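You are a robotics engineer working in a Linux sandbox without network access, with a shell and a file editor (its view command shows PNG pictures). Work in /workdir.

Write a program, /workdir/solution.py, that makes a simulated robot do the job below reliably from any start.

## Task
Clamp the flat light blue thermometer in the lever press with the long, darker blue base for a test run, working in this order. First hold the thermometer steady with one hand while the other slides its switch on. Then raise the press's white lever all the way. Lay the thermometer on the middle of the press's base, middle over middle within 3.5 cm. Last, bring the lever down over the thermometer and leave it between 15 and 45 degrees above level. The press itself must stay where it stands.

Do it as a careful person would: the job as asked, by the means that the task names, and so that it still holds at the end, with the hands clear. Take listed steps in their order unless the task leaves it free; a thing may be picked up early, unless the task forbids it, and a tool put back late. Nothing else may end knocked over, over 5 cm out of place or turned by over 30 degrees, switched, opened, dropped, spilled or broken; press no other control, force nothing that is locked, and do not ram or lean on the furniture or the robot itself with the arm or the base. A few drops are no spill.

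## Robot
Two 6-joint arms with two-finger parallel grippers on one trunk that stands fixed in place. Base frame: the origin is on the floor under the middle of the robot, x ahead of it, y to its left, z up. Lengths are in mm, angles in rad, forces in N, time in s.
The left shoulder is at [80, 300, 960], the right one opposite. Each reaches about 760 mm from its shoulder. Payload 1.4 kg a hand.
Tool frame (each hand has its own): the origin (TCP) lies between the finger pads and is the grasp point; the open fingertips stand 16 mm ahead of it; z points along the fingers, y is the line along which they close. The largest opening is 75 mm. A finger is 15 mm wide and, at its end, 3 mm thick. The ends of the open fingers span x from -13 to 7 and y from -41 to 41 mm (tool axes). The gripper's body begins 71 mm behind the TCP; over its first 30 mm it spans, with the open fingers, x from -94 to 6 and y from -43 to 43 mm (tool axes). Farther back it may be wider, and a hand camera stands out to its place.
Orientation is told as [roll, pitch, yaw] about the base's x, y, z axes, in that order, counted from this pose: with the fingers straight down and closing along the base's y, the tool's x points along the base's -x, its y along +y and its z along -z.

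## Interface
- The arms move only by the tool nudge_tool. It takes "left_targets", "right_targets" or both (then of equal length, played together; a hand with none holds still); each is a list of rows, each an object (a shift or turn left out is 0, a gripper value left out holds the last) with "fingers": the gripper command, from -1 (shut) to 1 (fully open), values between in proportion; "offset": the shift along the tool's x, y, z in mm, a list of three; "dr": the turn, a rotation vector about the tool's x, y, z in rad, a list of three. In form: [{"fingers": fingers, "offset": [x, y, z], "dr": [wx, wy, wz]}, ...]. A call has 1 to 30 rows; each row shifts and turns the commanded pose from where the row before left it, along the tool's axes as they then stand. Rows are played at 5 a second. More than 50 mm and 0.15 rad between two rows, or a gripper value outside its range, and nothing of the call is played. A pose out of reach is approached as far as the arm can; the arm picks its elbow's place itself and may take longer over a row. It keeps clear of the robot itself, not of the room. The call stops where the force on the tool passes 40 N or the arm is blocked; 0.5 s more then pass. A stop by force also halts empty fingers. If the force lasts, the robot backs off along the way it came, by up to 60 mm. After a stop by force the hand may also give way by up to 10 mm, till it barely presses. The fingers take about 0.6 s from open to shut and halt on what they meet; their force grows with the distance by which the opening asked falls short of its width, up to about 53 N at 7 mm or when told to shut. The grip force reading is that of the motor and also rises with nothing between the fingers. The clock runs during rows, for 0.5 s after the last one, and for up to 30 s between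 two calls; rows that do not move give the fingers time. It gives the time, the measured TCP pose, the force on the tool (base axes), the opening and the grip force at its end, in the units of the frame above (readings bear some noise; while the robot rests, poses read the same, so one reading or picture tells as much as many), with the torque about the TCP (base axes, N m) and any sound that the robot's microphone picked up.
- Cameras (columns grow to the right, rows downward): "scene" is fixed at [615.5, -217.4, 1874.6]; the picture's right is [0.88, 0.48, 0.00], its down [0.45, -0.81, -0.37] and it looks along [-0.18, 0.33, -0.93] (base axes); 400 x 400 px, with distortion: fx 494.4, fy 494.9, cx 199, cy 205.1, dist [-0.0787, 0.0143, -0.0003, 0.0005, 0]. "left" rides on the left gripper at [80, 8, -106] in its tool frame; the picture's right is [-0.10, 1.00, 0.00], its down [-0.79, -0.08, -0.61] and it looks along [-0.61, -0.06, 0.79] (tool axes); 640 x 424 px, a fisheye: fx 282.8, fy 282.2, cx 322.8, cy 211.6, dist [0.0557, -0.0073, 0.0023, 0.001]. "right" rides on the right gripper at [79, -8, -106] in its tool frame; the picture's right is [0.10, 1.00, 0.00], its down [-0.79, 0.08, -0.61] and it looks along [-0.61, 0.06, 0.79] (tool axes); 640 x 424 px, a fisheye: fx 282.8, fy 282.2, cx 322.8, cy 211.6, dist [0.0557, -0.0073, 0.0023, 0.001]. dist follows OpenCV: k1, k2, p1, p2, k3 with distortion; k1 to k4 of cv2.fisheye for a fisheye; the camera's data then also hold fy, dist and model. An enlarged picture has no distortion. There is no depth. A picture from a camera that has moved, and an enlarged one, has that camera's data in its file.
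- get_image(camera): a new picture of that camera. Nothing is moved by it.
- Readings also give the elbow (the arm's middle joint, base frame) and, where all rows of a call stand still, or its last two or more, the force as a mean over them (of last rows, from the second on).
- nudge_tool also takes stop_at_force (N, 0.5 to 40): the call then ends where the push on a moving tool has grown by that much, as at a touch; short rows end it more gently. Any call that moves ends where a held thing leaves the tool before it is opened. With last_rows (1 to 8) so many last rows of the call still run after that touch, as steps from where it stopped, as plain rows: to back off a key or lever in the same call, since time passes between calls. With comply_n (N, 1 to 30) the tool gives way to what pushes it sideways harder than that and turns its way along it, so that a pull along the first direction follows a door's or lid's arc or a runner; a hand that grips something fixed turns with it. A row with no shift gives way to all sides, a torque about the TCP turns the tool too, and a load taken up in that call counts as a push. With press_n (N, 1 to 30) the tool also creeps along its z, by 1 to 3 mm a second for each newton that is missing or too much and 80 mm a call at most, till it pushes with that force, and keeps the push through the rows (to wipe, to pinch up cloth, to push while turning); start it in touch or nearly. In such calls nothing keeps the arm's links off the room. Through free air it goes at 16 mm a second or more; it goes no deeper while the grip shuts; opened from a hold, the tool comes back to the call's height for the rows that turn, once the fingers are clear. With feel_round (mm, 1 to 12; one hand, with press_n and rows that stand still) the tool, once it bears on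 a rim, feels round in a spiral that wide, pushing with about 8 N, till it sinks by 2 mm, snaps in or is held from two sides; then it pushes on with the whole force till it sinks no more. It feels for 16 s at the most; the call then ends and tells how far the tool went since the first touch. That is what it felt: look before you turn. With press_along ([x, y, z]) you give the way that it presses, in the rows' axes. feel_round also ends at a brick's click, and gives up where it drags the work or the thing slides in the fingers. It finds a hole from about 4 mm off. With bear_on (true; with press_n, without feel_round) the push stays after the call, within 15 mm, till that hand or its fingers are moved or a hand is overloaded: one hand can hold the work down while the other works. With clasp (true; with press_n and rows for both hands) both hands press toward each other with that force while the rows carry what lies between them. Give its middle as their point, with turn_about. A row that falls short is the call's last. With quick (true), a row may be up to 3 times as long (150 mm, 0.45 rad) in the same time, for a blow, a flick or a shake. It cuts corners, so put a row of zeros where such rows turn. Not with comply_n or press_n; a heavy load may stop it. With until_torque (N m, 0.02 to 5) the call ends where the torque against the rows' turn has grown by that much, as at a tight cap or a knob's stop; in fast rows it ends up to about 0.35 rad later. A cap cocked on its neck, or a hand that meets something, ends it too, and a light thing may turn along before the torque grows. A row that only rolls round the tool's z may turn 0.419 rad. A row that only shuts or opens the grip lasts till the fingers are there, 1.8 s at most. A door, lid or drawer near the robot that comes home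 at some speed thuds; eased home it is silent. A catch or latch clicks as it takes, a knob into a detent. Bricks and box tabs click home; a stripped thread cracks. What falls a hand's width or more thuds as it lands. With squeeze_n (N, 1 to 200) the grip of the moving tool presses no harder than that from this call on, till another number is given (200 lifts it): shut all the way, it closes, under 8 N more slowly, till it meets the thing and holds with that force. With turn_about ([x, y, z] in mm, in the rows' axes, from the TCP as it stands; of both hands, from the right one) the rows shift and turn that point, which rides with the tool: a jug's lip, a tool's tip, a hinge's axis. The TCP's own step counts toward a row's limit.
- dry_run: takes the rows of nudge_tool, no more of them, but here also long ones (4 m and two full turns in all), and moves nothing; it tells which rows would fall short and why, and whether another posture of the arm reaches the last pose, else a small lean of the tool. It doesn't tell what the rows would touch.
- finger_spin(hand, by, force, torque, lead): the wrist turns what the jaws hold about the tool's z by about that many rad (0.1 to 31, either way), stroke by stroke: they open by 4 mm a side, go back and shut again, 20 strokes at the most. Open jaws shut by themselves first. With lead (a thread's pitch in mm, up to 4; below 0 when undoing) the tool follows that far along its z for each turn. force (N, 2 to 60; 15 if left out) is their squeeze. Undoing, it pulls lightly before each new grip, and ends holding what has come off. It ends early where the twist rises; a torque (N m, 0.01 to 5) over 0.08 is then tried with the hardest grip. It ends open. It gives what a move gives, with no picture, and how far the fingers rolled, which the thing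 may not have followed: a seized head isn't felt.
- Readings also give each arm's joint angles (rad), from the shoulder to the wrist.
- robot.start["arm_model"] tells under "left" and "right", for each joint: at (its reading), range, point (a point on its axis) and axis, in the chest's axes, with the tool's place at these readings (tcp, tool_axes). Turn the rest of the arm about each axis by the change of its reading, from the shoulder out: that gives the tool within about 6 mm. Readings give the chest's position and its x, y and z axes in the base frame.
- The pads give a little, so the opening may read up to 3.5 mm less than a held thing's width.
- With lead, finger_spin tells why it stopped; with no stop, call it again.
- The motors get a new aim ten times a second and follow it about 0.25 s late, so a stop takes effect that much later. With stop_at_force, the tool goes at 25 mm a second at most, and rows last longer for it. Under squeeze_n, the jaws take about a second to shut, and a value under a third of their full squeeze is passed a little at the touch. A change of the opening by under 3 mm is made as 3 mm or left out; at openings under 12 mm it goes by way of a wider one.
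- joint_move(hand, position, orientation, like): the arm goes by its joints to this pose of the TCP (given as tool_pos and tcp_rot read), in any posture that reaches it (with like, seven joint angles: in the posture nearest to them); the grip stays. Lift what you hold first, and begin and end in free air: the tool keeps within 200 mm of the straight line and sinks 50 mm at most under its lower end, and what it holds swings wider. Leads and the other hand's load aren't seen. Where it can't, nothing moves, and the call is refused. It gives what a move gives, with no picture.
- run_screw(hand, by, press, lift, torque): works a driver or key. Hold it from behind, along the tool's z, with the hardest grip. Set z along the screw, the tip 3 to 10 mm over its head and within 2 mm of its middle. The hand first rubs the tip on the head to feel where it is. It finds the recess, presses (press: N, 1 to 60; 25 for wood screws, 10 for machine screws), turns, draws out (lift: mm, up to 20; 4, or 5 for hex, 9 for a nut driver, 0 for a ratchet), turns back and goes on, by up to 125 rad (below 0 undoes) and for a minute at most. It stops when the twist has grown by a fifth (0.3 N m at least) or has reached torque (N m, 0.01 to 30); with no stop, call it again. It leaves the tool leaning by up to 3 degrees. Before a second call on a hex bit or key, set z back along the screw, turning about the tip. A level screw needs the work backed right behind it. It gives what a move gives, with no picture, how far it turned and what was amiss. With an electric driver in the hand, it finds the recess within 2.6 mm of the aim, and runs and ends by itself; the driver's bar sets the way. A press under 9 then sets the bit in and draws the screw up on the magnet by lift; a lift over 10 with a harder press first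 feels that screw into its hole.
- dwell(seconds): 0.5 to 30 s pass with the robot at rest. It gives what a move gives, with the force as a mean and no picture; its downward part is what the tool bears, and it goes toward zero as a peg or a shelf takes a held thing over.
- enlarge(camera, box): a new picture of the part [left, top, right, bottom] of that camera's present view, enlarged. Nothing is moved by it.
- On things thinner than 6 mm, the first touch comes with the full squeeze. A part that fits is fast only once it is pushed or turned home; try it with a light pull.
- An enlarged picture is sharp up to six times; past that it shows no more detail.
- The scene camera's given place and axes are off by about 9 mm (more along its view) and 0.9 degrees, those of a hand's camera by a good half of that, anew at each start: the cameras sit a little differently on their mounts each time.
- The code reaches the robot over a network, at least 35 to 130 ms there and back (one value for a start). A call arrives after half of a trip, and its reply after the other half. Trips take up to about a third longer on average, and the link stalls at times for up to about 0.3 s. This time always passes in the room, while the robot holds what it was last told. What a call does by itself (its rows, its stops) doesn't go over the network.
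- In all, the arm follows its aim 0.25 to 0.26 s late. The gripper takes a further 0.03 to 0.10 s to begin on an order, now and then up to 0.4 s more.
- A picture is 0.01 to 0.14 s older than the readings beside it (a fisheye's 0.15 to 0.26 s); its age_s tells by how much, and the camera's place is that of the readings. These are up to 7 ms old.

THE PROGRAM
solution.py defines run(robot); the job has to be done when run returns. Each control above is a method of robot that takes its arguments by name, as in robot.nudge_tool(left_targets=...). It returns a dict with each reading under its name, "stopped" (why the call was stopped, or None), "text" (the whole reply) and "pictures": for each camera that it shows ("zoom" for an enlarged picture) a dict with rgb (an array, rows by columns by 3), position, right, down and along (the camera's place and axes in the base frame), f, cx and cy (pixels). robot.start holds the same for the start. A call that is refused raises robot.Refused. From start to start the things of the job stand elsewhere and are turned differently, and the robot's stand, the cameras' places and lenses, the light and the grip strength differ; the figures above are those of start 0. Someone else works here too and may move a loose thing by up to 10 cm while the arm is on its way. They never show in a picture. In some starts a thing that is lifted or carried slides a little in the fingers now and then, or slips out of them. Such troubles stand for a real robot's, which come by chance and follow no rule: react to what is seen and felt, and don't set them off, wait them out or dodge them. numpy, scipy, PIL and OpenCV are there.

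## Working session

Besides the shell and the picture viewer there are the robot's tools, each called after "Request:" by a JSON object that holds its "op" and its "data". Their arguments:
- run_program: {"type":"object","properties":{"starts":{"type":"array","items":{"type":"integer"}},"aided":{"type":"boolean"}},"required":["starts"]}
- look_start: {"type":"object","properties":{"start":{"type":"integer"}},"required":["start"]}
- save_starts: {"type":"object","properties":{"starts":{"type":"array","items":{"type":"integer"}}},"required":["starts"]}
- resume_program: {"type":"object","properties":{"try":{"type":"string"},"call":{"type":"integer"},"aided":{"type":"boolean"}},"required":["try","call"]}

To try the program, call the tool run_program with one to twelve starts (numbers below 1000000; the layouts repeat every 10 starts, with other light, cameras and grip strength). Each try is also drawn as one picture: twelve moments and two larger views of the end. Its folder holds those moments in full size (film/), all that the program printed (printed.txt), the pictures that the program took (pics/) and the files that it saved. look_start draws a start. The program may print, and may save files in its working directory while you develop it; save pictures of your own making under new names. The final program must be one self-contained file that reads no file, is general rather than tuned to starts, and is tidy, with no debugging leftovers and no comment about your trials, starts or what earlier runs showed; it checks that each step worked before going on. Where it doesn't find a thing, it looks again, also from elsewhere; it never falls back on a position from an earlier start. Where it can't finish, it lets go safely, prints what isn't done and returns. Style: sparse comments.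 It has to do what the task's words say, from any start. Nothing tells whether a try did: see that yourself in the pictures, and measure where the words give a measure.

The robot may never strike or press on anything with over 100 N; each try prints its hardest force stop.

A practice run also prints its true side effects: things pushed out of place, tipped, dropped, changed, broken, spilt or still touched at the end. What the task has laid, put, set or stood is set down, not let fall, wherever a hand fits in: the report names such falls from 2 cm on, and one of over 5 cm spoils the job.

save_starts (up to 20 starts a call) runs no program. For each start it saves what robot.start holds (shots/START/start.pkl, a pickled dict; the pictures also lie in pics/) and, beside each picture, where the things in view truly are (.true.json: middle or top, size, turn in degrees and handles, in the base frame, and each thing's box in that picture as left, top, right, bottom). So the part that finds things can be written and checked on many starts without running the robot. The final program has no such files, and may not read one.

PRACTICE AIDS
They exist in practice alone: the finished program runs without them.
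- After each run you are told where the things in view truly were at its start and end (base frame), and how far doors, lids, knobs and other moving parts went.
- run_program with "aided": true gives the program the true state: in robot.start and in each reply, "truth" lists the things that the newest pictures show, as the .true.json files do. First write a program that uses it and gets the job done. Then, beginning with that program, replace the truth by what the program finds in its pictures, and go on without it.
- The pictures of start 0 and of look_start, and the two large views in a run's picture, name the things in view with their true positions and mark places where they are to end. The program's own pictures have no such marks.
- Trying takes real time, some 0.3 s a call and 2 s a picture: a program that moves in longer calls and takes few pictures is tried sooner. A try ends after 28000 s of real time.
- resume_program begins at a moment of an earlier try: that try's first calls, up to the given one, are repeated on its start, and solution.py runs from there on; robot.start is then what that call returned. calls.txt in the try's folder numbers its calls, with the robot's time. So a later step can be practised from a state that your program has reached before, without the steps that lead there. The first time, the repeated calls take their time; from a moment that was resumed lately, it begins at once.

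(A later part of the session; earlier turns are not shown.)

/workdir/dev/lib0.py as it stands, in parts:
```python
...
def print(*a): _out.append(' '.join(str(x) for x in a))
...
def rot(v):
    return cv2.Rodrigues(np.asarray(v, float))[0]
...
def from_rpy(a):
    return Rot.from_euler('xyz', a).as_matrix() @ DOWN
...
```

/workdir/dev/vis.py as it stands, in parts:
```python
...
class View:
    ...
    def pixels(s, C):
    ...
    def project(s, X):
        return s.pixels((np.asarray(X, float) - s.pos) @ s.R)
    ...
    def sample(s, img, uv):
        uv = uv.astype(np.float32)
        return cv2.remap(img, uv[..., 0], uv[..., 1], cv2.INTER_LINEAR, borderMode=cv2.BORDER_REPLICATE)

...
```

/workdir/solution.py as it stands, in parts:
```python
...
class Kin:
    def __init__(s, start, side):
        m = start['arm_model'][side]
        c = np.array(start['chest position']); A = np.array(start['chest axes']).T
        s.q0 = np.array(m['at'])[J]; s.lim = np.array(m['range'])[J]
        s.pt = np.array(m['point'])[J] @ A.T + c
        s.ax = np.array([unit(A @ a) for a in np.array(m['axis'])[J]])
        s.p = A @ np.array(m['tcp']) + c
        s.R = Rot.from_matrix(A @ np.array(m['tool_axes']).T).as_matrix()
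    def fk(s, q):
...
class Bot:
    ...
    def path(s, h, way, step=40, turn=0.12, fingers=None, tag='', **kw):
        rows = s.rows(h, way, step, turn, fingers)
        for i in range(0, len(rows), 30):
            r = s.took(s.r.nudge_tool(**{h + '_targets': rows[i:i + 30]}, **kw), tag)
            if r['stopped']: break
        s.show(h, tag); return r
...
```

View /tmp/a.png

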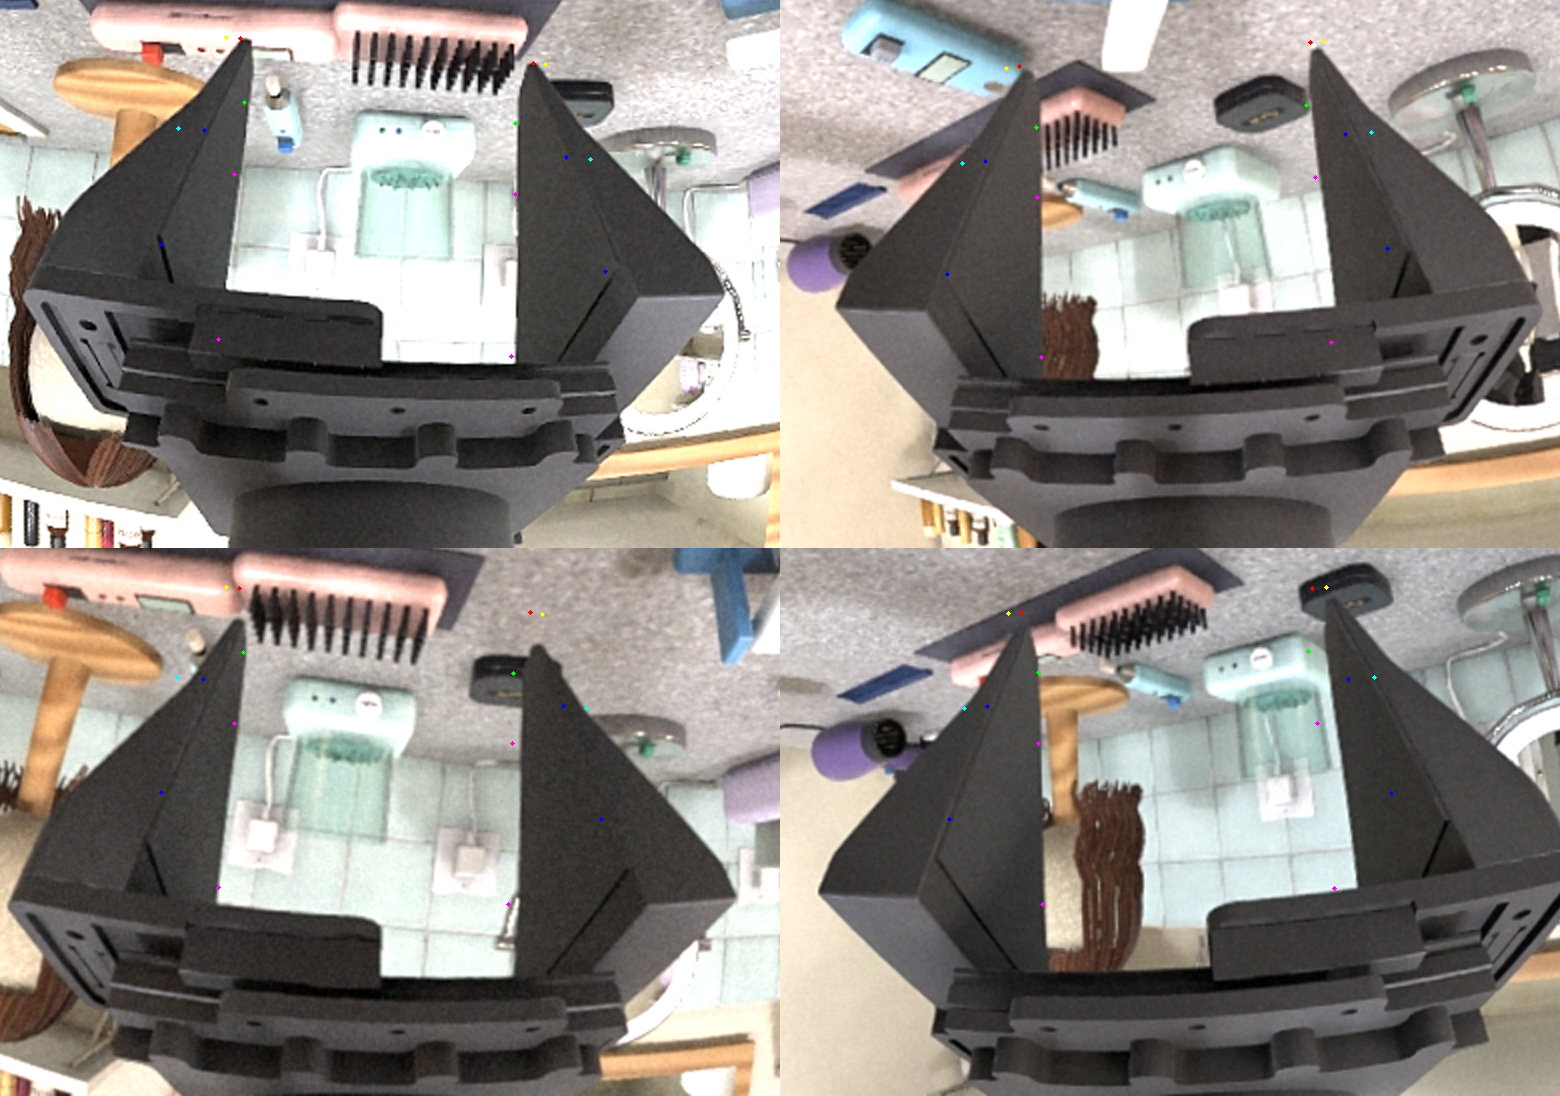

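```bash
cd /workdir/dev; cat > ft2.py <<'E'
from fitdims import *
ims=[]
for s in range(8):
    st=pickle.load(open(f'../shots/{s}/start.pkl','rb'))
    cam=('left','right')[s%2]
    ims.append(cv2.convertScaleAbs(st['pictures'][cam]['rgb'][140:,120:520,::-1],alpha=1.5))
cv2.imwrite('/tmp/a.png',np.vstack([np.hstack(ims[:4]),np.hstack(ims[4:])]))
E
python ft2.py
```

```text
(no output)
```

View /tmp/a.png

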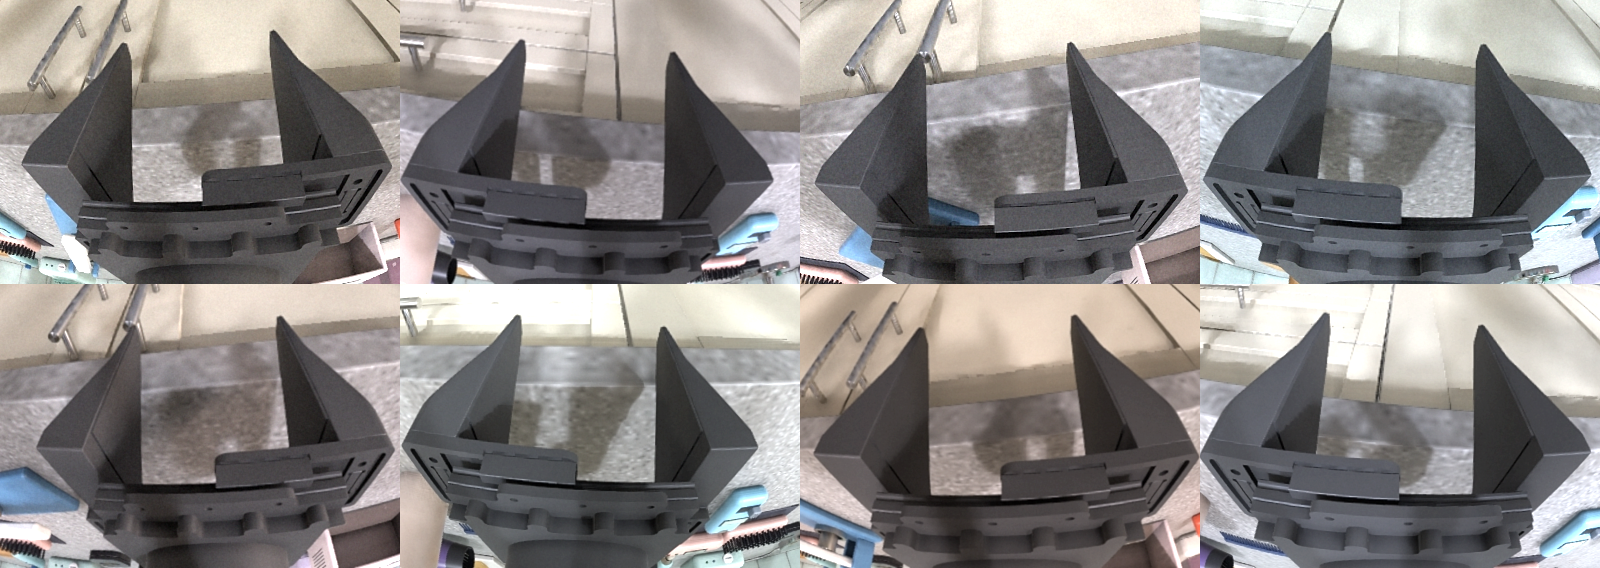

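Request:
{"op": "save_starts", "data": {"starts": [20,21,22,23,24,25,26,27,28,30,31,32,33,34,35,36,37,38,40,41]}}

```text
shots/20: start.pkl, pics/000_scene.true.json, pics/000_right.true.json, pics/000_left.true.json
shots/21: start.pkl, pics/000_scene.true.json, pics/000_right.true.json, pics/000_left.true.json
shots/22: start.pkl, pics/000_scene.true.json, pics/000_right.true.json, pics/000_left.true.json
shots/23: start.pkl, pics/000_scene.true.json, pics/000_right.true.json, pics/000_left.true.json
shots/24: start.pkl, pics/000_scene.true.json, pics/000_right.true.json, pics/000_left.true.json
shots/25: start.pkl, pics/000_scene.true.json, pics/000_right.true.json, pics/000_left.true.json
shots/26: start.pkl, pics/000_scene.true.json, pics/000_right.true.json, pics/000_left.true.json
shots/27: start.pkl, pics/000_scene.true.json, pics/000_right.true.json, pics/000_left.true.json
shots/28: start.pkl, pics/000_scene.true.json, pics/000_right.true.json, pics/000_left.true.json
shots/30: start.pkl, pics/000_scene.true.json, pics/000_right.true.json, pics/000_left.true.json
shots/31: start.pkl, pics/000_scene.true.json, pics/000_right.true.json, pics/000_left.true.json
shots/32: start.pkl, pics/000_scene.true.json, pics/000_right.true.json, pics/000_left.true.json
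shots/33: start.pkl, pics/000_scene.true.json, pics/000_right.true.json, pics/000_left.true.json
shots/34: start.pkl, pics/000_scene.true.json, pics/000_right.true.json, pics/000_left.true.json
shots/35: start.pkl, pics/000_scene.true.json, pics/000_right.true.json, pics/000_left.true.json
shots/36: start.pkl, pics/000_scene.true.json, pics/000_right.true.json, pics/000_left.true.json
shots/37: start.pkl, pics/000_scene.true.json, pics/000_right.true.json, pics/000_left.true.json
shots/38: start.pkl, pics/000_scene.true.json, pics/000_right.true.json, pics/000_left.true.json
shots/40: start.pkl, pics/000_scene.true.json, pics/000_right.true.json, pics/000_left.true.json
shots/41: start.pkl, pics/000_scene.true.json, pics/000_right.true.json, pics/000_left.true.json
```

```bash
cd /workdir/dev; cat > ft3.py <<'E'
from fitdims import *
import lib0,glob
np.set_printoptions(precision=2)
inner=np.array([[-44,37.5,-27],[-34,37.5,-13],[-25,37.5,0],[-12,37.5,14],[-4,37.5,16],[4,37.5,16]],float)
outer=np.array([[5,37.5,16],[5,40.5,16],[6,42.5,8],[6,44.5,0],[6,47,-10],[6,50.5,-20],[6,54,-30],[6,57,-40],[6,59,-48]],float)
def model(g):
    a=inner.copy(); b=outer.copy(); a[:3,1]+=g[:3]; b[:2,0]+=g[3]; b[1:,1]+=g[4:12]
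    P=np.vstack([a,b[1:]]); P[5]=b[0]; return P
def samples(P):
    X=[];T=[]
    for s in (1,-1):
        for a,b in zip(P[:-1],P[1:]):
            for t in (.17,.5,.83): X.append((a+t*(b-a))*[1,s,1]); T.append((b-a)*[1,s,1]*s)
    return np.array(X),np.array(T)
def pr(v,X,m): return v.pixels((X-v.pm-m[3:])@v.Rm@rot(m[:3]))
def find(v,X,T,m,L):
    uv=pr(v,X,m); t=pr(v,X+.01*T,m)-uv; n=t[:,::-1]*[1,-1]; n/=np.linalg.norm(n,axis=1,keepdims=True)
    k=np.arange(-L-3,L+3.01,.5); prof=cv2.GaussianBlur(v.sample(v.light,uv[:,None]+k[:,None]*n[:,None]),(0,1),1.6)
    g=(prof[:,4:]-prof[:,:-4])[:,4:-4]; kk=k[6:-6]
    j=(g*np.exp(-.5*(kk/(1.2*L))**2))[:,1:-1].argmax(1)+1; r=np.arange(len(j)); a,b,c=g[r,j-1],g[r,j],g[r,j+1]
    off=kk[j]+.5*np.clip(.5*(a-c)/np.minimum(a-2*b+c,-1e-6),-1,1)
    return n,uv+off[:,None]*n,(b>.12)&(b>=a)&(b>=c)
V=[]
for f in sorted(glob.glob('../shots/*/start.pkl')):
    st=pickle.load(open(f,'rb'))
    for cam in ('left','right'):
        v=View(st['pictures'][cam]); p=np.array(st[cam+'_tool_pos']); R=lib0.from_rpy(st[cam+'_tcp_rot'])
        v.pm=R.T@(v.pos-p); v.Rm=R.T@v.R; v.m=np.zeros(6); v.cam=cam; V.append(v)
sig=np.array([.008]*3+[5]*3); g=np.zeros(12)
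def fitm(v,X,T,Ls):
    for L in Ls:
        n,q,ok=find(v,X,T,v.m,L); s=max(.6,L/5)
        def res(m):
            r=((pr(v,X,m)-q)*n).sum(1)[ok]; return np.r_[np.sign(r)*np.sqrt(np.log1p((r/s)**2)),m/sig]
        v.m=least_squares(res,v.m,x_scale=sig,max_nfev=10).x
    v.e=(n,q,ok)
for it in range(8):
    X,T=samples(model(g))
    for v in V: fitm(v,X,T,(25,15,9,5) if it<3 else (4,3))
    M=np.array([v.m for v in V]); mean=M.mean(0)
    def res(g):
        X,_=samples(model(g)); return np.concatenate([((pr(v,X,v.m-mean)-v.e[1])*v.e[0]).sum(1)[v.e[2]] for v in V]+[g/2])
    g=least_squares(res,g,loss='cauchy',f_scale=.7).x
    for v in V: v.m=v.m-mean
    print('mean',np.degrees(mean[:3]),mean[3:],'sd',np.degrees(M.std(0)[:3]),M.std(0)[3:],np.median(np.abs(res(g))))
print(np.round(model(g),1).tolist())
print([int((v.e[2]&(np.abs(((pr(v,X,v.m+mean)-v.e[1])*v.e[0]).sum(1))<1)).sum()) for v in V],len(X))
for c in ('left','right'): print(c,np.mean([v.m for v in V if v.cam==c],0),np.std([v.pm for v in V if v.cam==c],0))
ims=[]
for v in V[:4]:
    im=cv2.resize(cv2.convertScaleAbs(v.rgb[:,:,::-1],alpha=1.4),None,fx=2,fy=2,interpolation=cv2.INTER_CUBIC)
    for p in pr(v,X,v.m)*2+.5: cv2.circle(im,(int(p[0]),int(p[1])),1,(0,255,0),-1)
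    ims.append(im[300:700,260:1040])
cv2.imwrite('/tmp/a.png',np.vstack([np.hstack(ims[:2]),np.hstack(ims[2:])]))
E
sleep 45; ls ../shots | wc -l; python ft3.py
```

```text
40
mean [ 0.66 -0.01  0.01] [-1.83  0.2   3.96] sd [0.12 0.12 0.17] [4.03 2.78 4.57] 1.5887393804050056
mean [-0.64  0.04  0.  ] [0.73 0.1  1.65] sd [0.24 0.16 0.26] [4.38 2.75 5.21] 0.6782914744062328
mean [-0.03  0.06 -0.  ] [-0.15  0.06  0.6 ] sd [0.25 0.17 0.27] [4.35 2.73 5.26] 0.6356230567177052
mean [ 0.    0.07 -0.  ] [-0.15  0.02  0.46] sd [0.29 0.21 0.28] [4.37 2.74 5.27] 0.631991269548728
mean [ 0.    0.07 -0.01] [-0.15  0.01  0.44] sd [0.29 0.21 0.29] [4.38 2.73 5.27] 0.6279794128180752
mean [ 0.01  0.08 -0.  ] [-0.16  0.01  0.43] sd [0.29 0.21 0.29] [4.37 2.73 5.28] 0.6257544293372472
mean [ 0.01  0.08 -0.  ] [-0.16  0.    0.43] sd [0.29 0.21 0.29] [4.37 2.73 5.27] 0.6276639413082381
mean [ 0.01  0.08 -0.01] [-0.16  0.    0.43] sd [0.29 0.21 0.29] [4.37 2.74 5.27] 0.6268768817062664
[[-44.0, 39.6, -27.0], [-34.0, 39.2, -13.0], [-25.0, 39.3, 0.0], [-12.0, 37.5, 14.0], [-4.0, 37.5, 16.0], [5.9, 37.5, 16.0], [5.9, 40.4, 16.0], [6.0, 41.8, 8.0], [6.0, 43.3, 0.0], [6.0, 44.9, -10.0], [6.0, 49.0, -20.0], [6.0, 53.2, -30.0], [6.0, 57.4, -40.0], [6.0, 60.6, -48.0]]
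[70, 70, 73, 68, 70, 70, 67, 68, 72, 68, 69, 69, 64, 66, 70, 68, 69, 70, 67, 66, 67, 67, 68, 63, 68, 65, 63, 69, 66, 67, 69, 65, 68, 68, 68, 71, 67, 68, 70, 71, 74, 69, 62, 71, 72, 72, 70, 72, 70, 70, 66, 70, 66, 69, 70, 71, 68, 69, 67, 71, 63, 71, 69, 66, 63, 69, 69, 67, 71, 70, 65, 66, 67, 70, 68, 65, 66, 70, 71, 68] 78
left [-0.    0.   -0.    0.09  0.54 -0.14] [0.38 0.46 0.25]
right [ 0.   -0.    0.   -0.09 -0.54  0.14] [0.39 0.51 0.19]
```

View /tmp/a.png

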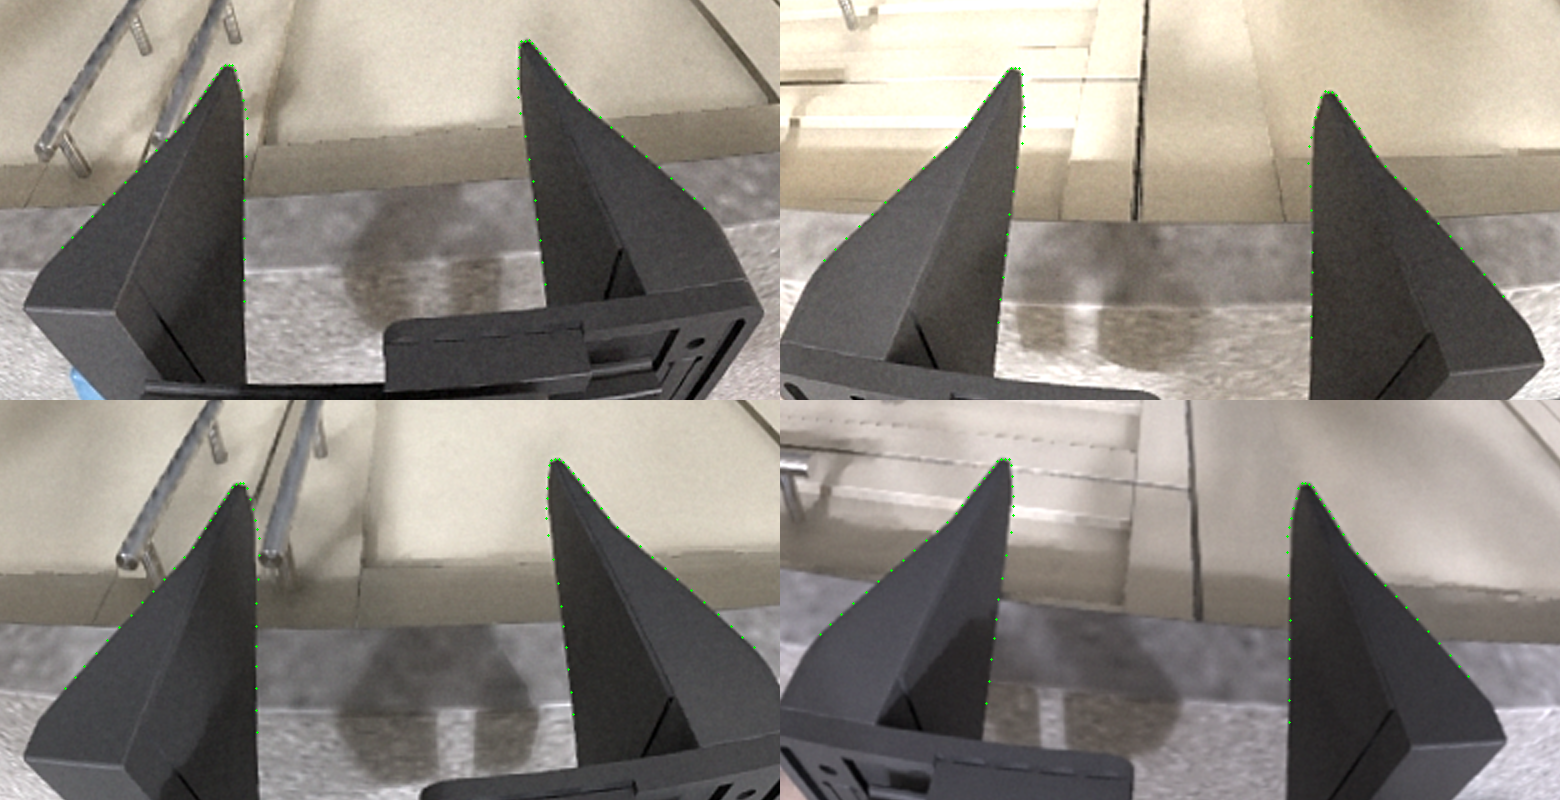

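```bash
mkdir -p /workdir/src; cd /workdir/src; cat > a_base.py <<'E'
"""Switch the thermometer on and clamp it in the lever press."""
import cv2
import numpy as np
from scipy.spatial.transform import Rotation

SIDES = ('left', 'right')
OTHER = {'left': 'right', 'right': 'left'}
EX, EY, EZ = np.eye(3)
DOWN = np.diag([-1.0, 1.0, -1.0])
rad, deg, inv = np.radians, np.degrees, np.linalg.inv


class Failed(Exception):
    pass


# ---------------------------------------------------------------- geometry

def norm(v):
    return np.linalg.norm(v, axis=-1)


def unit(v):
    return v / np.maximum(norm(v), 1e-9)[..., None]


def dot(a, b):
    return (a * b).sum(-1)


def vec(*parts):
    return np.stack(np.broadcast_arrays(*parts), -1).astype(float)


def wrap(a):
    return (a + np.pi) % (2 * np.pi) - np.pi


def grid(*axes):
    return [g.ravel() for g in np.meshgrid(*axes, indexing='ij')]


def pose(R=np.eye(3), p=(0, 0, 0)):
    p = np.asarray(p, float)
    T = np.zeros(np.broadcast_shapes(R.shape[:-2], p.shape[:-1]) + (4, 4))
    T[..., :3, :3], T[..., :3, 3], T[..., 3, 3] = R, p, 1
    return T


def rot(w):
    w = np.array(w, float)
    return Rotation.from_rotvec(w.reshape(-1, 3)).as_matrix().reshape(w.shape + (3,))


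def rotvec(T):
    return Rotation.from_matrix(T[..., :3, :3].reshape(-1, 3, 3)).as_rotvec().reshape(T.shape[:-2] + (3,))


def shift(x=0, y=0, z=0):
    return pose(p=vec(x, y, z))


def turn(x=0, y=0, z=0):
    return pose(rot(vec(x, y, z)))


def place(T):
    return T[..., :3, 3]


def heading(T):
    return np.arctan2(T[..., 1, 0], T[..., 0, 0])


def carry(T, points):
    return points @ np.swapaxes(T[..., :3, :3], -1, -2) + T[..., None, :3, 3]


def frame(z, y):
    z = unit(z)
    y = unit(y - z * dot(y, z)[..., None])
    return pose(np.stack(np.broadcast_arrays(np.cross(y, z), y, z), -1))


def leaning(towards, lean, spin=0):
    return turn(z=towards) @ turn(y=-lean) @ pose(DOWN) @ turn(z=spin)


# ---------------------------------------------------------------- arms

STIFFNESS = np.array([80, 80, 80, 10, 10, 10.0])
FRICTION = np.array([0.6, 0.9, 0.9, 0.1, 0.1, 0.1])


class Arm:
    """Closed-form kinematics; angles are yaw, three pitches, wrist tilt and spin."""

    def __init__(self, start, side):
        model, used = start['arm_model'][side], [0, 1, 3, 4, 5, 6]
        chest = pose(np.array(start['chest axes']).T, start['chest position'])
        pts = carry(chest, np.array(model['point'])[used])
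        axes = unit(np.array(model['axis'])[used] @ chest[:3, :3].T)
        tool = chest @ pose(Rotation.from_matrix(np.array(model['tool_axes']).T).as_matrix(), model['tcp'])
        wrist = pts[4] + axes[4] * dot(pts[5] - pts[4], axes[4])
        self.base = np.r_[pts[0, :2], pts[1, 2]]
        self.lengths = norm(np.diff([self.base, pts[1], pts[2], pts[3], wrist], axis=0))
        self.wrist = carry(inv(tool), wrist[None])[0]
        self.low, self.high = np.full(6, -9.0), np.full(6, 9.0)
        q = self.solve(tool)[0]
        sign = np.sign(dot(self.chain(q)[2], axes))
        span = np.array(model['range'])[used] - np.array(model['at'])[used, None]
        self.low, self.high = np.sort(q[:, None] + sign[:, None] * span).T

    def chain(self, q):
        """Tool pose, joint points and joint axes."""
        c, s = np.cos(q), np.sin(q)
        out, n = vec(c[..., 0], s[..., 0], 0), vec(-s[..., 0], c[..., 0], 0)
        pts = [self.base + 0 * out, self.base + self.lengths[0] * out]
        for length, a in zip(self.lengths[1:], np.moveaxis(np.cumsum(q[..., 1:4], -1), -1, 0)):
            link = np.sin(a)[..., None] * out + np.cos(a)[..., None] * EZ
            pts.append(pts[-1] + length * link)
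        tilt = np.cross(n, link)
        z = c[..., 4:5] * link - s[..., 4:5] * n
        x = c[..., 5:] * tilt + s[..., 5:] * np.cross(z, tilt)
        R = np.stack([x, np.cross(z, x), z], -1)
        return (pose(R, pts[-1] - R @ self.wrist), np.stack(pts + pts[-1:], -2),
                np.stack([EZ + 0 * n, n, n, n, tilt, z], -2))

    def tool(self, q):
        return self.chain(q)[0]

    def solve(self, T):
        """Joint angles for tool poses, and whether they are within reach."""
        r0, upper, fore, last = self.lengths
        x, z = T[..., :3, 0], T[..., :3, 2]
        w = place(T) + T[..., :3, :3] @ self.wrist - self.base
        yaw = np.arctan2(w[..., 1], w[..., 0])
        out, n = vec(np.cos(yaw), np.sin(yaw), 0), vec(-np.sin(yaw), np.cos(yaw), 0)
        link = unit(z - n * dot(z, n)[..., None])
        tilt = np.cross(n, link)
        v = w - last * link - r0 * out
        bend = (dot(v, v) - upper ** 2 - fore ** 2) / (2 * upper * fore)
        elbow = np.arccos(np.clip(bend, -1, 1))
        shoulder = np.arctan2(dot(v, out), v[..., 2]) - np.arctan2(fore * np.sin(elbow), upper + fore * np.cos(elbow))
        q = vec(yaw, shoulder, elbow, wrap(np.arctan2(dot(link, out), link[..., 2]) - shoulder - elbow),
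                -np.arcsin(np.clip(dot(z, n), -1, 1)), np.arctan2(dot(x, np.cross(z, tilt)), dot(x, tilt)))
        return q, (np.abs(bend) < 1) & (self.room(q) > 0.06)

    def room(self, q):
        return np.minimum(q - self.low, self.high - q).min(-1)

    def wind_up(self, q, force, at):
        """How far the soft joints must be led to exert a force at a point."""
        _, pts, axes = self.chain(q)
        return dot(np.cross(axes, at[..., None, :] - pts), force[..., None, :]) / 1000 / STIFFNESS
E
cat > /workdir/dev/x1.py <<'E'

import pickle
def run(robot):
    st=robot.start; arms={h:Arm(st,h) for h in SIDES}; log=[]; S=dict(st)
    def read(h): return pose(Rotation.from_euler('xyz',S[h+'_tcp_rot']).as_matrix()@DOWN,S[h+'_tool_pos'])
    cmd={h:arms[h].solve(read(h))[0] for h in SIDES}
    def rows(h,q1):
        a=arms[h]
        for n in range(1,200):
            T=a.tool(np.linspace(cmd[h],q1,n+1)); D=inv(T[:-1])@T[1:]
            if norm(place(D)).max()<40 and norm(rotvec(D)).max()<.13: break
        return [{'offset':p.tolist(),'dr':w.tolist()} for p,w in zip(place(D),rotvec(D))]
    def go(h,q1,tag='',f=None):
        r=rows(h,q1)
        if f is not None: r[0]['fingers']=f; r+=[{}]*2
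        for i in range(0,len(r),30): rep=robot.nudge_tool(**{h+'_targets':r[i:i+30]}); S.update(rep)
        cmd[h]=q1; log.append((tag,h,q1,arms[h].solve(read(h))[0],rep))
    def to(h,T,tag='',f=None):
        q,ok=arms[h].solve(T); assert ok,(h,tag); go(h,q,tag,f)
    def pic(c): log.append(('pic',c,dict(S),robot.get_image(camera=c)))
    try:
        for h in SIDES: to(h,shift(z=130)@read(h))
        to('left',shift(480,60,1080)@leaning(rad(-30),rad(50)))
        to('right',shift(400,-130,1090)@leaning(rad(55),rad(55)))
        for f in (1,-1):
            for sp in (0,-80,80):
                to('left',shift(480,60,1080)@leaning(rad(-30),rad(50),rad(sp)),f=f); pic('right')
        rng=np.random.default_rng(0)
        to('left',shift(460,120,1000)@leaning(rad(-30),rad(35)),f=1)
        to('right',shift(460,-160,1000)@leaning(rad(20),rad(35)))
        for h in SIDES:
            q0=cmd[h]
            for k in range(14): go(h,q0+rng.choice([-1,1],6)*rng.uniform(.01,.04,6),'fr')
        for k in range(3):
            lean,sp=((35,0),(35,80),(15,0))[k]
            to('right',shift(430,-160,1000)@leaning(rad(30),rad(lean),rad(sp)),f=-1); to('left',shift(430,20,1000)@leaning(rad(-30),rad(lean),rad(-sp)),f=-1)
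            R=arms['right'].tool(cmd['right'])[:3,:3]
            log.append(('dry',dict(S),robot.dry_run(right_targets=[{'offset':(R.T@[0,8,0]).tolist()}]*30)))
    finally:
        pickle.dump((st,log),open('log.pkl','wb'))
E
cat a_base.py ../dev/x1.py > ../solution.py; cd ../dev; python - <<'E'
import sys,pickle; sys.path.insert(0,'../src')
from a_base import *
st=pickle.load(open('../shots/0/start.pkl','rb'))
for h in SIDES:
    a=Arm(st,h); print(a.base,a.lengths,a.wrist,deg(a.low).round(),deg(a.high).round())
    q=np.random.uniform(a.low,a.high,(1000,6))*.5+(a.low+a.high)/4; q2,ok=a.solve(a.tool(q)); print((np.abs(q-q2).max(1)<1e-6).mean())
a=Arm(st,'left');b=Arm(st,'right')
print(a.solve(shift(480,60,1080)@leaning(rad(-30),rad(50))),b.solve(shift(400,-130,1090)@leaning(rad(55),rad(55))),a.solve(shift(430,20,1000)@leaning(rad(-30),rad(15))))
E
```

```text
[ 60.2 300.  960.1] [ 20.00025    264.02117339 252.27486993  73.90826587] [-4.39910867e+01  2.41233374e-02 -1.66345280e+02] [-173.  -88.  -12.  -74.  -88. -118.] [148. 118. 161. 102.  88. 118.]
0.973
[  60.2 -300.   960.1] [ 20.00025    264.00568176 252.17202462  73.95793226] [-4.40314116e+01  6.43011781e-02 -1.66258992e+02] [-148.  -88.  -12.  -74.  -88. -118.] [173. 118. 161. 102.  88. 118.]
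0.976
(array([-0.51819302,  0.23217032,  1.13468118,  0.90208373,  0.00414104,
        0.00347477]), np.True_) (array([ 0.27921296, -0.13310214,  1.50766929,  0.9296118 , -0.54163116,
       -0.43485534]), np.True_) (array([-0.64817034,  0.83198103,  0.30694552,  1.74280497, -0.03216372,
       -0.12036848]), np.False_)
```

Request:
{"op": "run_program", "data": {"starts": [3]}}

```text
start 3: the program crashed; ended at 0 s after 0 calls; force stops 0; side effects: none; picture: runs/012_start3/film.png
truly, at the start (base frame, mm): bath thermometer middle [559.0, -109.0, 891.0], turned -90.0 degrees; bath thermometer switch middle [524.0, -103.0, 907.0], slid to 0.0 (shut 0.0, open 13.0); pill crusher lever middle [560.0, 37.0, 926.0], turned to -0.0 degrees (shut 0.0, open 80.0); pill crusher middle [555.0, 36.0, 910.0], turned 13.0 degrees; press-on nail holder middle [728.0, 230.0, 894.0], turned -90.0 degrees; brush cup middle [598.0, -580.0, 928.0], turned 0.0 degrees; heated hair brush switch middle [748.0, -321.0, 916.0], slid to -0.0 (shut 0.0, open 13.0); heat mat middle [748.0, -230.0, 881.0], turned -90.0 degrees; nail lamp start button middle [743.0, 365.0, 968.0], slid to -0.0 (shut 0.0, open 3.0); heated hair brush middle [748.0, -230.0, 901.0], turned -90.0 degrees; press-on nail holder middle [783.0, 230.0, 894.0], turned -90.0 degrees; comb middle [733.0, -500.0, 883.0], turned -90.0 degrees; left vanity bench cupboard door middle [487.0, 330.0, 495.0], turned to 0.0 degrees (shut 0.0, open 94.0); nail lamp middle [773.0, 410.0, 922.0], turned -90.0 degrees; powder brush middle [570.0, -700.0, 888.0], turned 0.0 degrees; right vanity bench cupboard door middle [487.0, -130.0, 495.0], turned to 0.0 degrees (shut 0.0, open 94.0)
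truly, at the end (base frame, mm): bath thermometer middle [559.0, -109.0, 891.0], turned -90.0 degrees; bath thermometer switch middle [524.0, -103.0, 907.0], slid to 0.0 (shut 0.0, open 13.0); pill crusher lever middle [560.0, 37.0, 926.0], turned to -0.0 degrees (shut 0.0, open 80.0); pill crusher middle [555.0, 36.0, 910.0], turned 13.0 degrees; press-on nail holder middle [728.0, 230.0, 894.0], turned -90.0 degrees; brush cup middle [598.0, -580.0, 928.0], turned 0.0 degrees; heated hair brush switch middle [748.0, -321.0, 916.0], slid to -0.0 (shut 0.0, open 13.0); heat mat middle [748.0, -230.0, 881.0], turned -90.0 degrees; nail lamp start button middle [743.0, 365.0, 968.0], slid to -0.0 (shut 0.0, open 3.0); heated hair brush middle [748.0, -230.0, 901.0], turned -90.0 degrees; press-on nail holder middle [783.0, 230.0, 894.0], turned -90.0 degrees; comb middle [733.0, -500.0, 883.0], turned -90.0 degrees; left vanity bench cupboard door middle [487.0, 330.0, 495.0], turned to 0.0 degrees (shut 0.0, open 94.0); nail lamp middle [773.0, 410.0, 922.0], turned -90.0 degrees; powder brush middle [570.0, -700.0, 888.0], turned 0.0 degrees; right vanity bench cupboard door middle [487.0, -130.0, 495.0], turned to 0.0 degrees (shut 0.0, open 94.0)
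truly, parts that move: bath thermometer switch slides from 0 (shut) to 13 (open) mm: 0 at the start, 0 to 0 on the way, 0 at the end; pill crusher lever turns from 0 (shut) to 80 (open) degrees: -0 at the start, -0 to -0 on the way, -0 at the end; heated hair brush switch slides from 0 (shut) to 13 (open) mm: -0 at the start, -0 to -0 on the way, -0 at the end; nail lamp start button slides from 0 (shut) to 3 (open) mm: -0 at the start, -0 to -0 on the way, -0 at the end; left vanity bench cupboard door turns from 0 (shut) to 94 (open) degrees: 0 at the start, 0 to 0 on the way, 0 at the end; right vanity bench cupboard door turns from 0 (shut) to 94 (open) degrees: 0 at the start, 0 to 0 on the way, 0 at the end
Traceback (most recent call last):
  File "solution.py", line 177, in run
    for h in SIDES: to(h,shift(z=130)@read(h))
                    ~~^^^^^^^^^^^^^^^^^^^^^^^^
  File "solution.py", line 174, in to
    q,ok=arms[h].solve(T); assert ok,(h,tag); go(h,q,tag,f)
                                  ^^
AssertionError: ('left', '')
```

```bash
cd /workdir/src; sed -i "s/to(h,shift(z=130)@read(h))/to(h,shift(z=80)@read(h)); to(h,shift(330,read(h)[1,3],1030)@leaning(0,rad(25)))/; s/((35,0),(35,80),(15,0))/((35,0),(35,80),(28,-60))/" ../dev/x1.py; cat a_base.py ../dev/x1.py > ../solution.py; cd ../dev; cat > fake.py <<'E'
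import sys,pickle,runpy,os,numpy as np
os.chdir('/tmp')
class R:
    start=pickle.load(open('/workdir/shots/3/start.pkl','rb'))
    def __getattr__(s,k): return lambda **kw: {}
runpy.run_path('/workdir/solution.py')['run'](R()); print('ok')
E
python fake.py
```

```text
ok
```

Request:
{"op": "run_program", "data": {"starts": [3]}}

```text
start 3: the program ran to its end; ended at 81 s after 57 calls; force stops 0; side effects: none; picture: runs/013_start3/film.png
truly, at the start (base frame, mm): bath thermometer middle [559.0, -109.0, 891.0], turned -90.0 degrees; bath thermometer switch middle [524.0, -103.0, 907.0], slid to 0.0 (shut 0.0, open 13.0); pill crusher lever middle [560.0, 37.0, 926.0], turned to -0.0 degrees (shut 0.0, open 80.0); pill crusher middle [555.0, 36.0, 910.0], turned 13.0 degrees; press-on nail holder middle [728.0, 230.0, 894.0], turned -90.0 degrees; brush cup middle [598.0, -580.0, 928.0], turned 0.0 degrees; heated hair brush switch middle [748.0, -321.0, 916.0], slid to -0.0 (shut 0.0, open 13.0); heat mat middle [748.0, -230.0, 881.0], turned -90.0 degrees; nail lamp start button middle [743.0, 365.0, 968.0], slid to -0.0 (shut 0.0, open 3.0); heated hair brush middle [748.0, -230.0, 901.0], turned -90.0 degrees; press-on nail holder middle [783.0, 230.0, 894.0], turned -90.0 degrees; comb middle [733.0, -500.0, 883.0], turned -90.0 degrees; left vanity bench cupboard door middle [487.0, 330.0, 495.0], turned to 0.0 degrees (shut 0.0, open 94.0); nail lamp middle [773.0, 410.0, 922.0], turned -90.0 degrees; powder brush middle [570.0, -700.0, 888.0], turned 0.0 degrees; right vanity bench cupboard door middle [487.0, -130.0, 495.0], turned to 0.0 degrees (shut 0.0, open 94.0)
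truly, at the end (base frame, mm): bath thermometer middle [559.0, -109.0, 891.0], turned -90.0 degrees; bath thermometer switch middle [524.0, -103.0, 907.0], slid to 0.0 (shut 0.0, open 13.0); pill crusher lever middle [560.0, 37.0, 926.0], turned to -0.0 degrees (shut 0.0, open 80.0); pill crusher middle [555.0, 36.0, 910.0], turned 13.0 degrees; heated hair brush middle [748.0, -230.0, 901.0], turned -90.0 degrees; heat mat middle [748.0, -230.0, 881.0], turned -90.0 degrees; heated hair brush switch middle [748.0, -321.0, 916.0], slid to -0.0 (shut 0.0, open 13.0); press-on nail holder middle [728.0, 230.0, 894.0], turned -90.0 degrees; press-on nail holder middle [783.0, 230.0, 894.0], turned -90.0 degrees; powder compact lid middle [853.0, -20.0, 895.0], turned to -0.0 degrees (shut 0.0, open 125.0); powder compact middle [853.0, -20.0, 885.0], turned -82.0 degrees; felt bit middle [848.0, -260.0, 893.0], turned to -0.0 degrees (shut 0.0, open 360.0)
truly, parts that move: bath thermometer switch slides from 0 (shut) to 13 (open) mm: 0 at the start, 0 to 0 on the way, 0 at the end; pill crusher lever turns from 0 (shut) to 80 (open) degrees: -0 at the start, -0 to -0 on the way, -0 at the end; heated hair brush switch slides from 0 (shut) to 13 (open) mm: -0 at the start, -0 to -0 on the way, -0 at the end; nail lamp start button slides from 0 (shut) to 3 (open) mm: -0 at the start, -0 to -0 on the way, -0 at the end; left vanity bench cupboard door turns from 0 (shut) to 94 (open) degrees: 0 at the start, 0 to 0 on the way, 0 at the end; right vanity bench cupboard door turns from 0 (shut) to 94 (open) degrees: 0 at the start, 0 to 0 on the way, 0 at the end; powder compact lid turns from 0 (shut) to 125 (open) degrees: -0 at the start, -0 to -0 on the way, -0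 at the end; felt bit turns from 0 (shut) to 360 (open) degrees: -0 at the start, -0 to -0 on the way, -0 at the end
```

```bash
cd /workdir/dev; cat > an1.py <<'E'
import sys,pickle; sys.path.insert(0,'../src')
from a_base import *
from vis import View
np.set_printoptions(precision=2,suppress=True,linewidth=200)
st,log=pickle.load(open('../runs/013_start3/log.pkl','rb'))
for h in SIDES:
    E=[l for l in log if l[0] in('fr','') and l[1]==h]
    for a,b in zip(E[:-1],E[1:]):
        if b[0]=='fr' and len(sys.argv)>1: print(h,deg(b[2]-a[2]),deg(b[3]-a[3]),deg(b[2]-b[3]))
    s=np.array([np.sign(b[3]-a[3])*(np.abs(b[3]-a[3])>.005) for a,b in zip(E[:-1],E[1:]) if b[0]=='fr']); e=np.array([deg(b[2]-b[3]) for b in E if b[0]=='fr'])
    for j in range(6): print(h,j,'+',e[s[:,j]>0,j],'-',e[s[:,j]<0,j],'0',e[s[:,j]==0,j])
for l in log:
    if l[0]=='dry': print(l[2]['text'][:600])
ims=[]
for l in log:
    if l[0]!='pic': continue
    S=l[2]; v=View(l[3]['pictures']['right']); T=pose(Rotation.from_euler('xyz',S['left_tcp_rot']).as_matrix()@DOWN,S['left_tool_pos'])
    im=cv2.resize(cv2.convertScaleAbs(v.rgb[:,:,::-1],alpha=1.6),None,fx=1.5,fy=1.5,interpolation=cv2.INTER_CUBIC)
    for X in ([0,0,0],[0,0,-71],[-44,0,-71],[-44,0,-166],[80,8,-106],[6,43,-71],[6,-43,-71],[-94,43,-71],[-94,-43,-71]):
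        uv=v.project(carry(T,np.array([X],float))[0])*1.5; cv2.circle(im,(int(uv[0]),int(uv[1])),3,(0,255,0),-1)
    ims.append(im[:500,300:830][::-1,::-1])
cv2.imwrite('/tmp/a.png',np.vstack([np.hstack(ims[:3]),np.hstack(ims[3:])]))
E
python an1.py
```

```text
left 0 + [ 0.1  -0.    0.27  0.08  0.18  0.16] - [-0.28 -0.29 -0.43 -0.35 -0.36 -0.42] 0 [-0.09 -0.32]
left 1 + [0.62 1.19 0.96 0.93 0.61] - [-0.48 -0.52 -0.79 -0.7  -1.11] 0 [-0.69 -0.87  0.44 -0.74]
left 2 + [ 0.38 -0.25 -0.08  0.11  0.08  0.27  1.22] - [-0.58 -1.23 -0.48 -0.06  0.24] 0 [-0.28  0.04]
left 3 + [0.09 0.78 0.25 0.35 0.04] - [-0.16 -0.56 -0.03 -0.22 -0.94] 0 [-0.13  0.34  0.06 -0.48]
left 4 + [ 0.25  0.27  0.19 -0.01  0.21  0.14] - [-0.5  -0.2  -0.36 -0.32 -0.47 -0.35] 0 [-0.02 -0.22]
left 5 + [0.25 0.28 0.45 0.5 ] - [-0.28 -0.31 -0.3  -0.23 -0.28 -0.05 -0.34] 0 [-0.2   0.3  -0.15]
right 0 + [0.02 0.04 0.04 0.23 0.4 ] - [-0.   -0.16 -0.14 -0.29 -0.15  0.15] 0 [-0.19 -0.28  0.12]
right 1 + [0.27 0.62 0.09 0.7 ] - [-0.74 -0.26 -0.78 -0.66 -0.38 -0.6  -0.42] 0 [ 0.12  0.22 -0.2 ]
right 2 + [ 0.36  1.05 -0.14  0.19  0.6   0.28] - [ 0.01  0.05 -0.69 -0.46 -0.89 -0.53] 0 [ 0.03 -0.52]
right 3 + [ 0.39 -0.44  0.47  0.34  0.27  0.59] - [-0.61 -0.22 -0.29 -0.81 -0.27] 0 [ 0.13  0.02 -0.07]
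right 4 + [0.39 0.3  0.07 0.37] - [ 0.05 -0.06 -0.18 -0.1   0.07 -0.29 -0.04] 0 [-0.06 -0.01  0.1 ]
right 5 + [0.44 0.36 0.11 0.48 0.46 0.39] - [-0.05 -0.28 -0.41 -0.46 -0.26] 0 [-0.02 -0.21 -0.01]
right hand would fall short: row 13, 14, 15, 16, 17, 18, 19, 20, 21, 22, 23, 24, 25, 26, 27, 28, 29, 30 (row 13: the arm would meet the other arm; short by 4.0 mm and 0.0 rad; no clear posture reaches the last pose from here)
right hand would fall short: row 27, 28, 29, 30 (row 27: the arm would meet the other arm; short by 9.0 mm and 0.0 rad; no clear posture reaches the last pose from here; it does with the tool turned by [0.157, 0.14, 0.14] rad about the base axes)
right hand would fall short: row 5, 6, 7, 8, 9, 10, 11, 12, 13, 14, 15, 16, 17, 18, 19, 20, 21, 22, 23, 24, 25, 26, 27, 28, 29, 30 (row 5: the arm would meet the other arm; short by 8.0 mm and 0.0 rad; no clear posture reaches the last pose from here)
```

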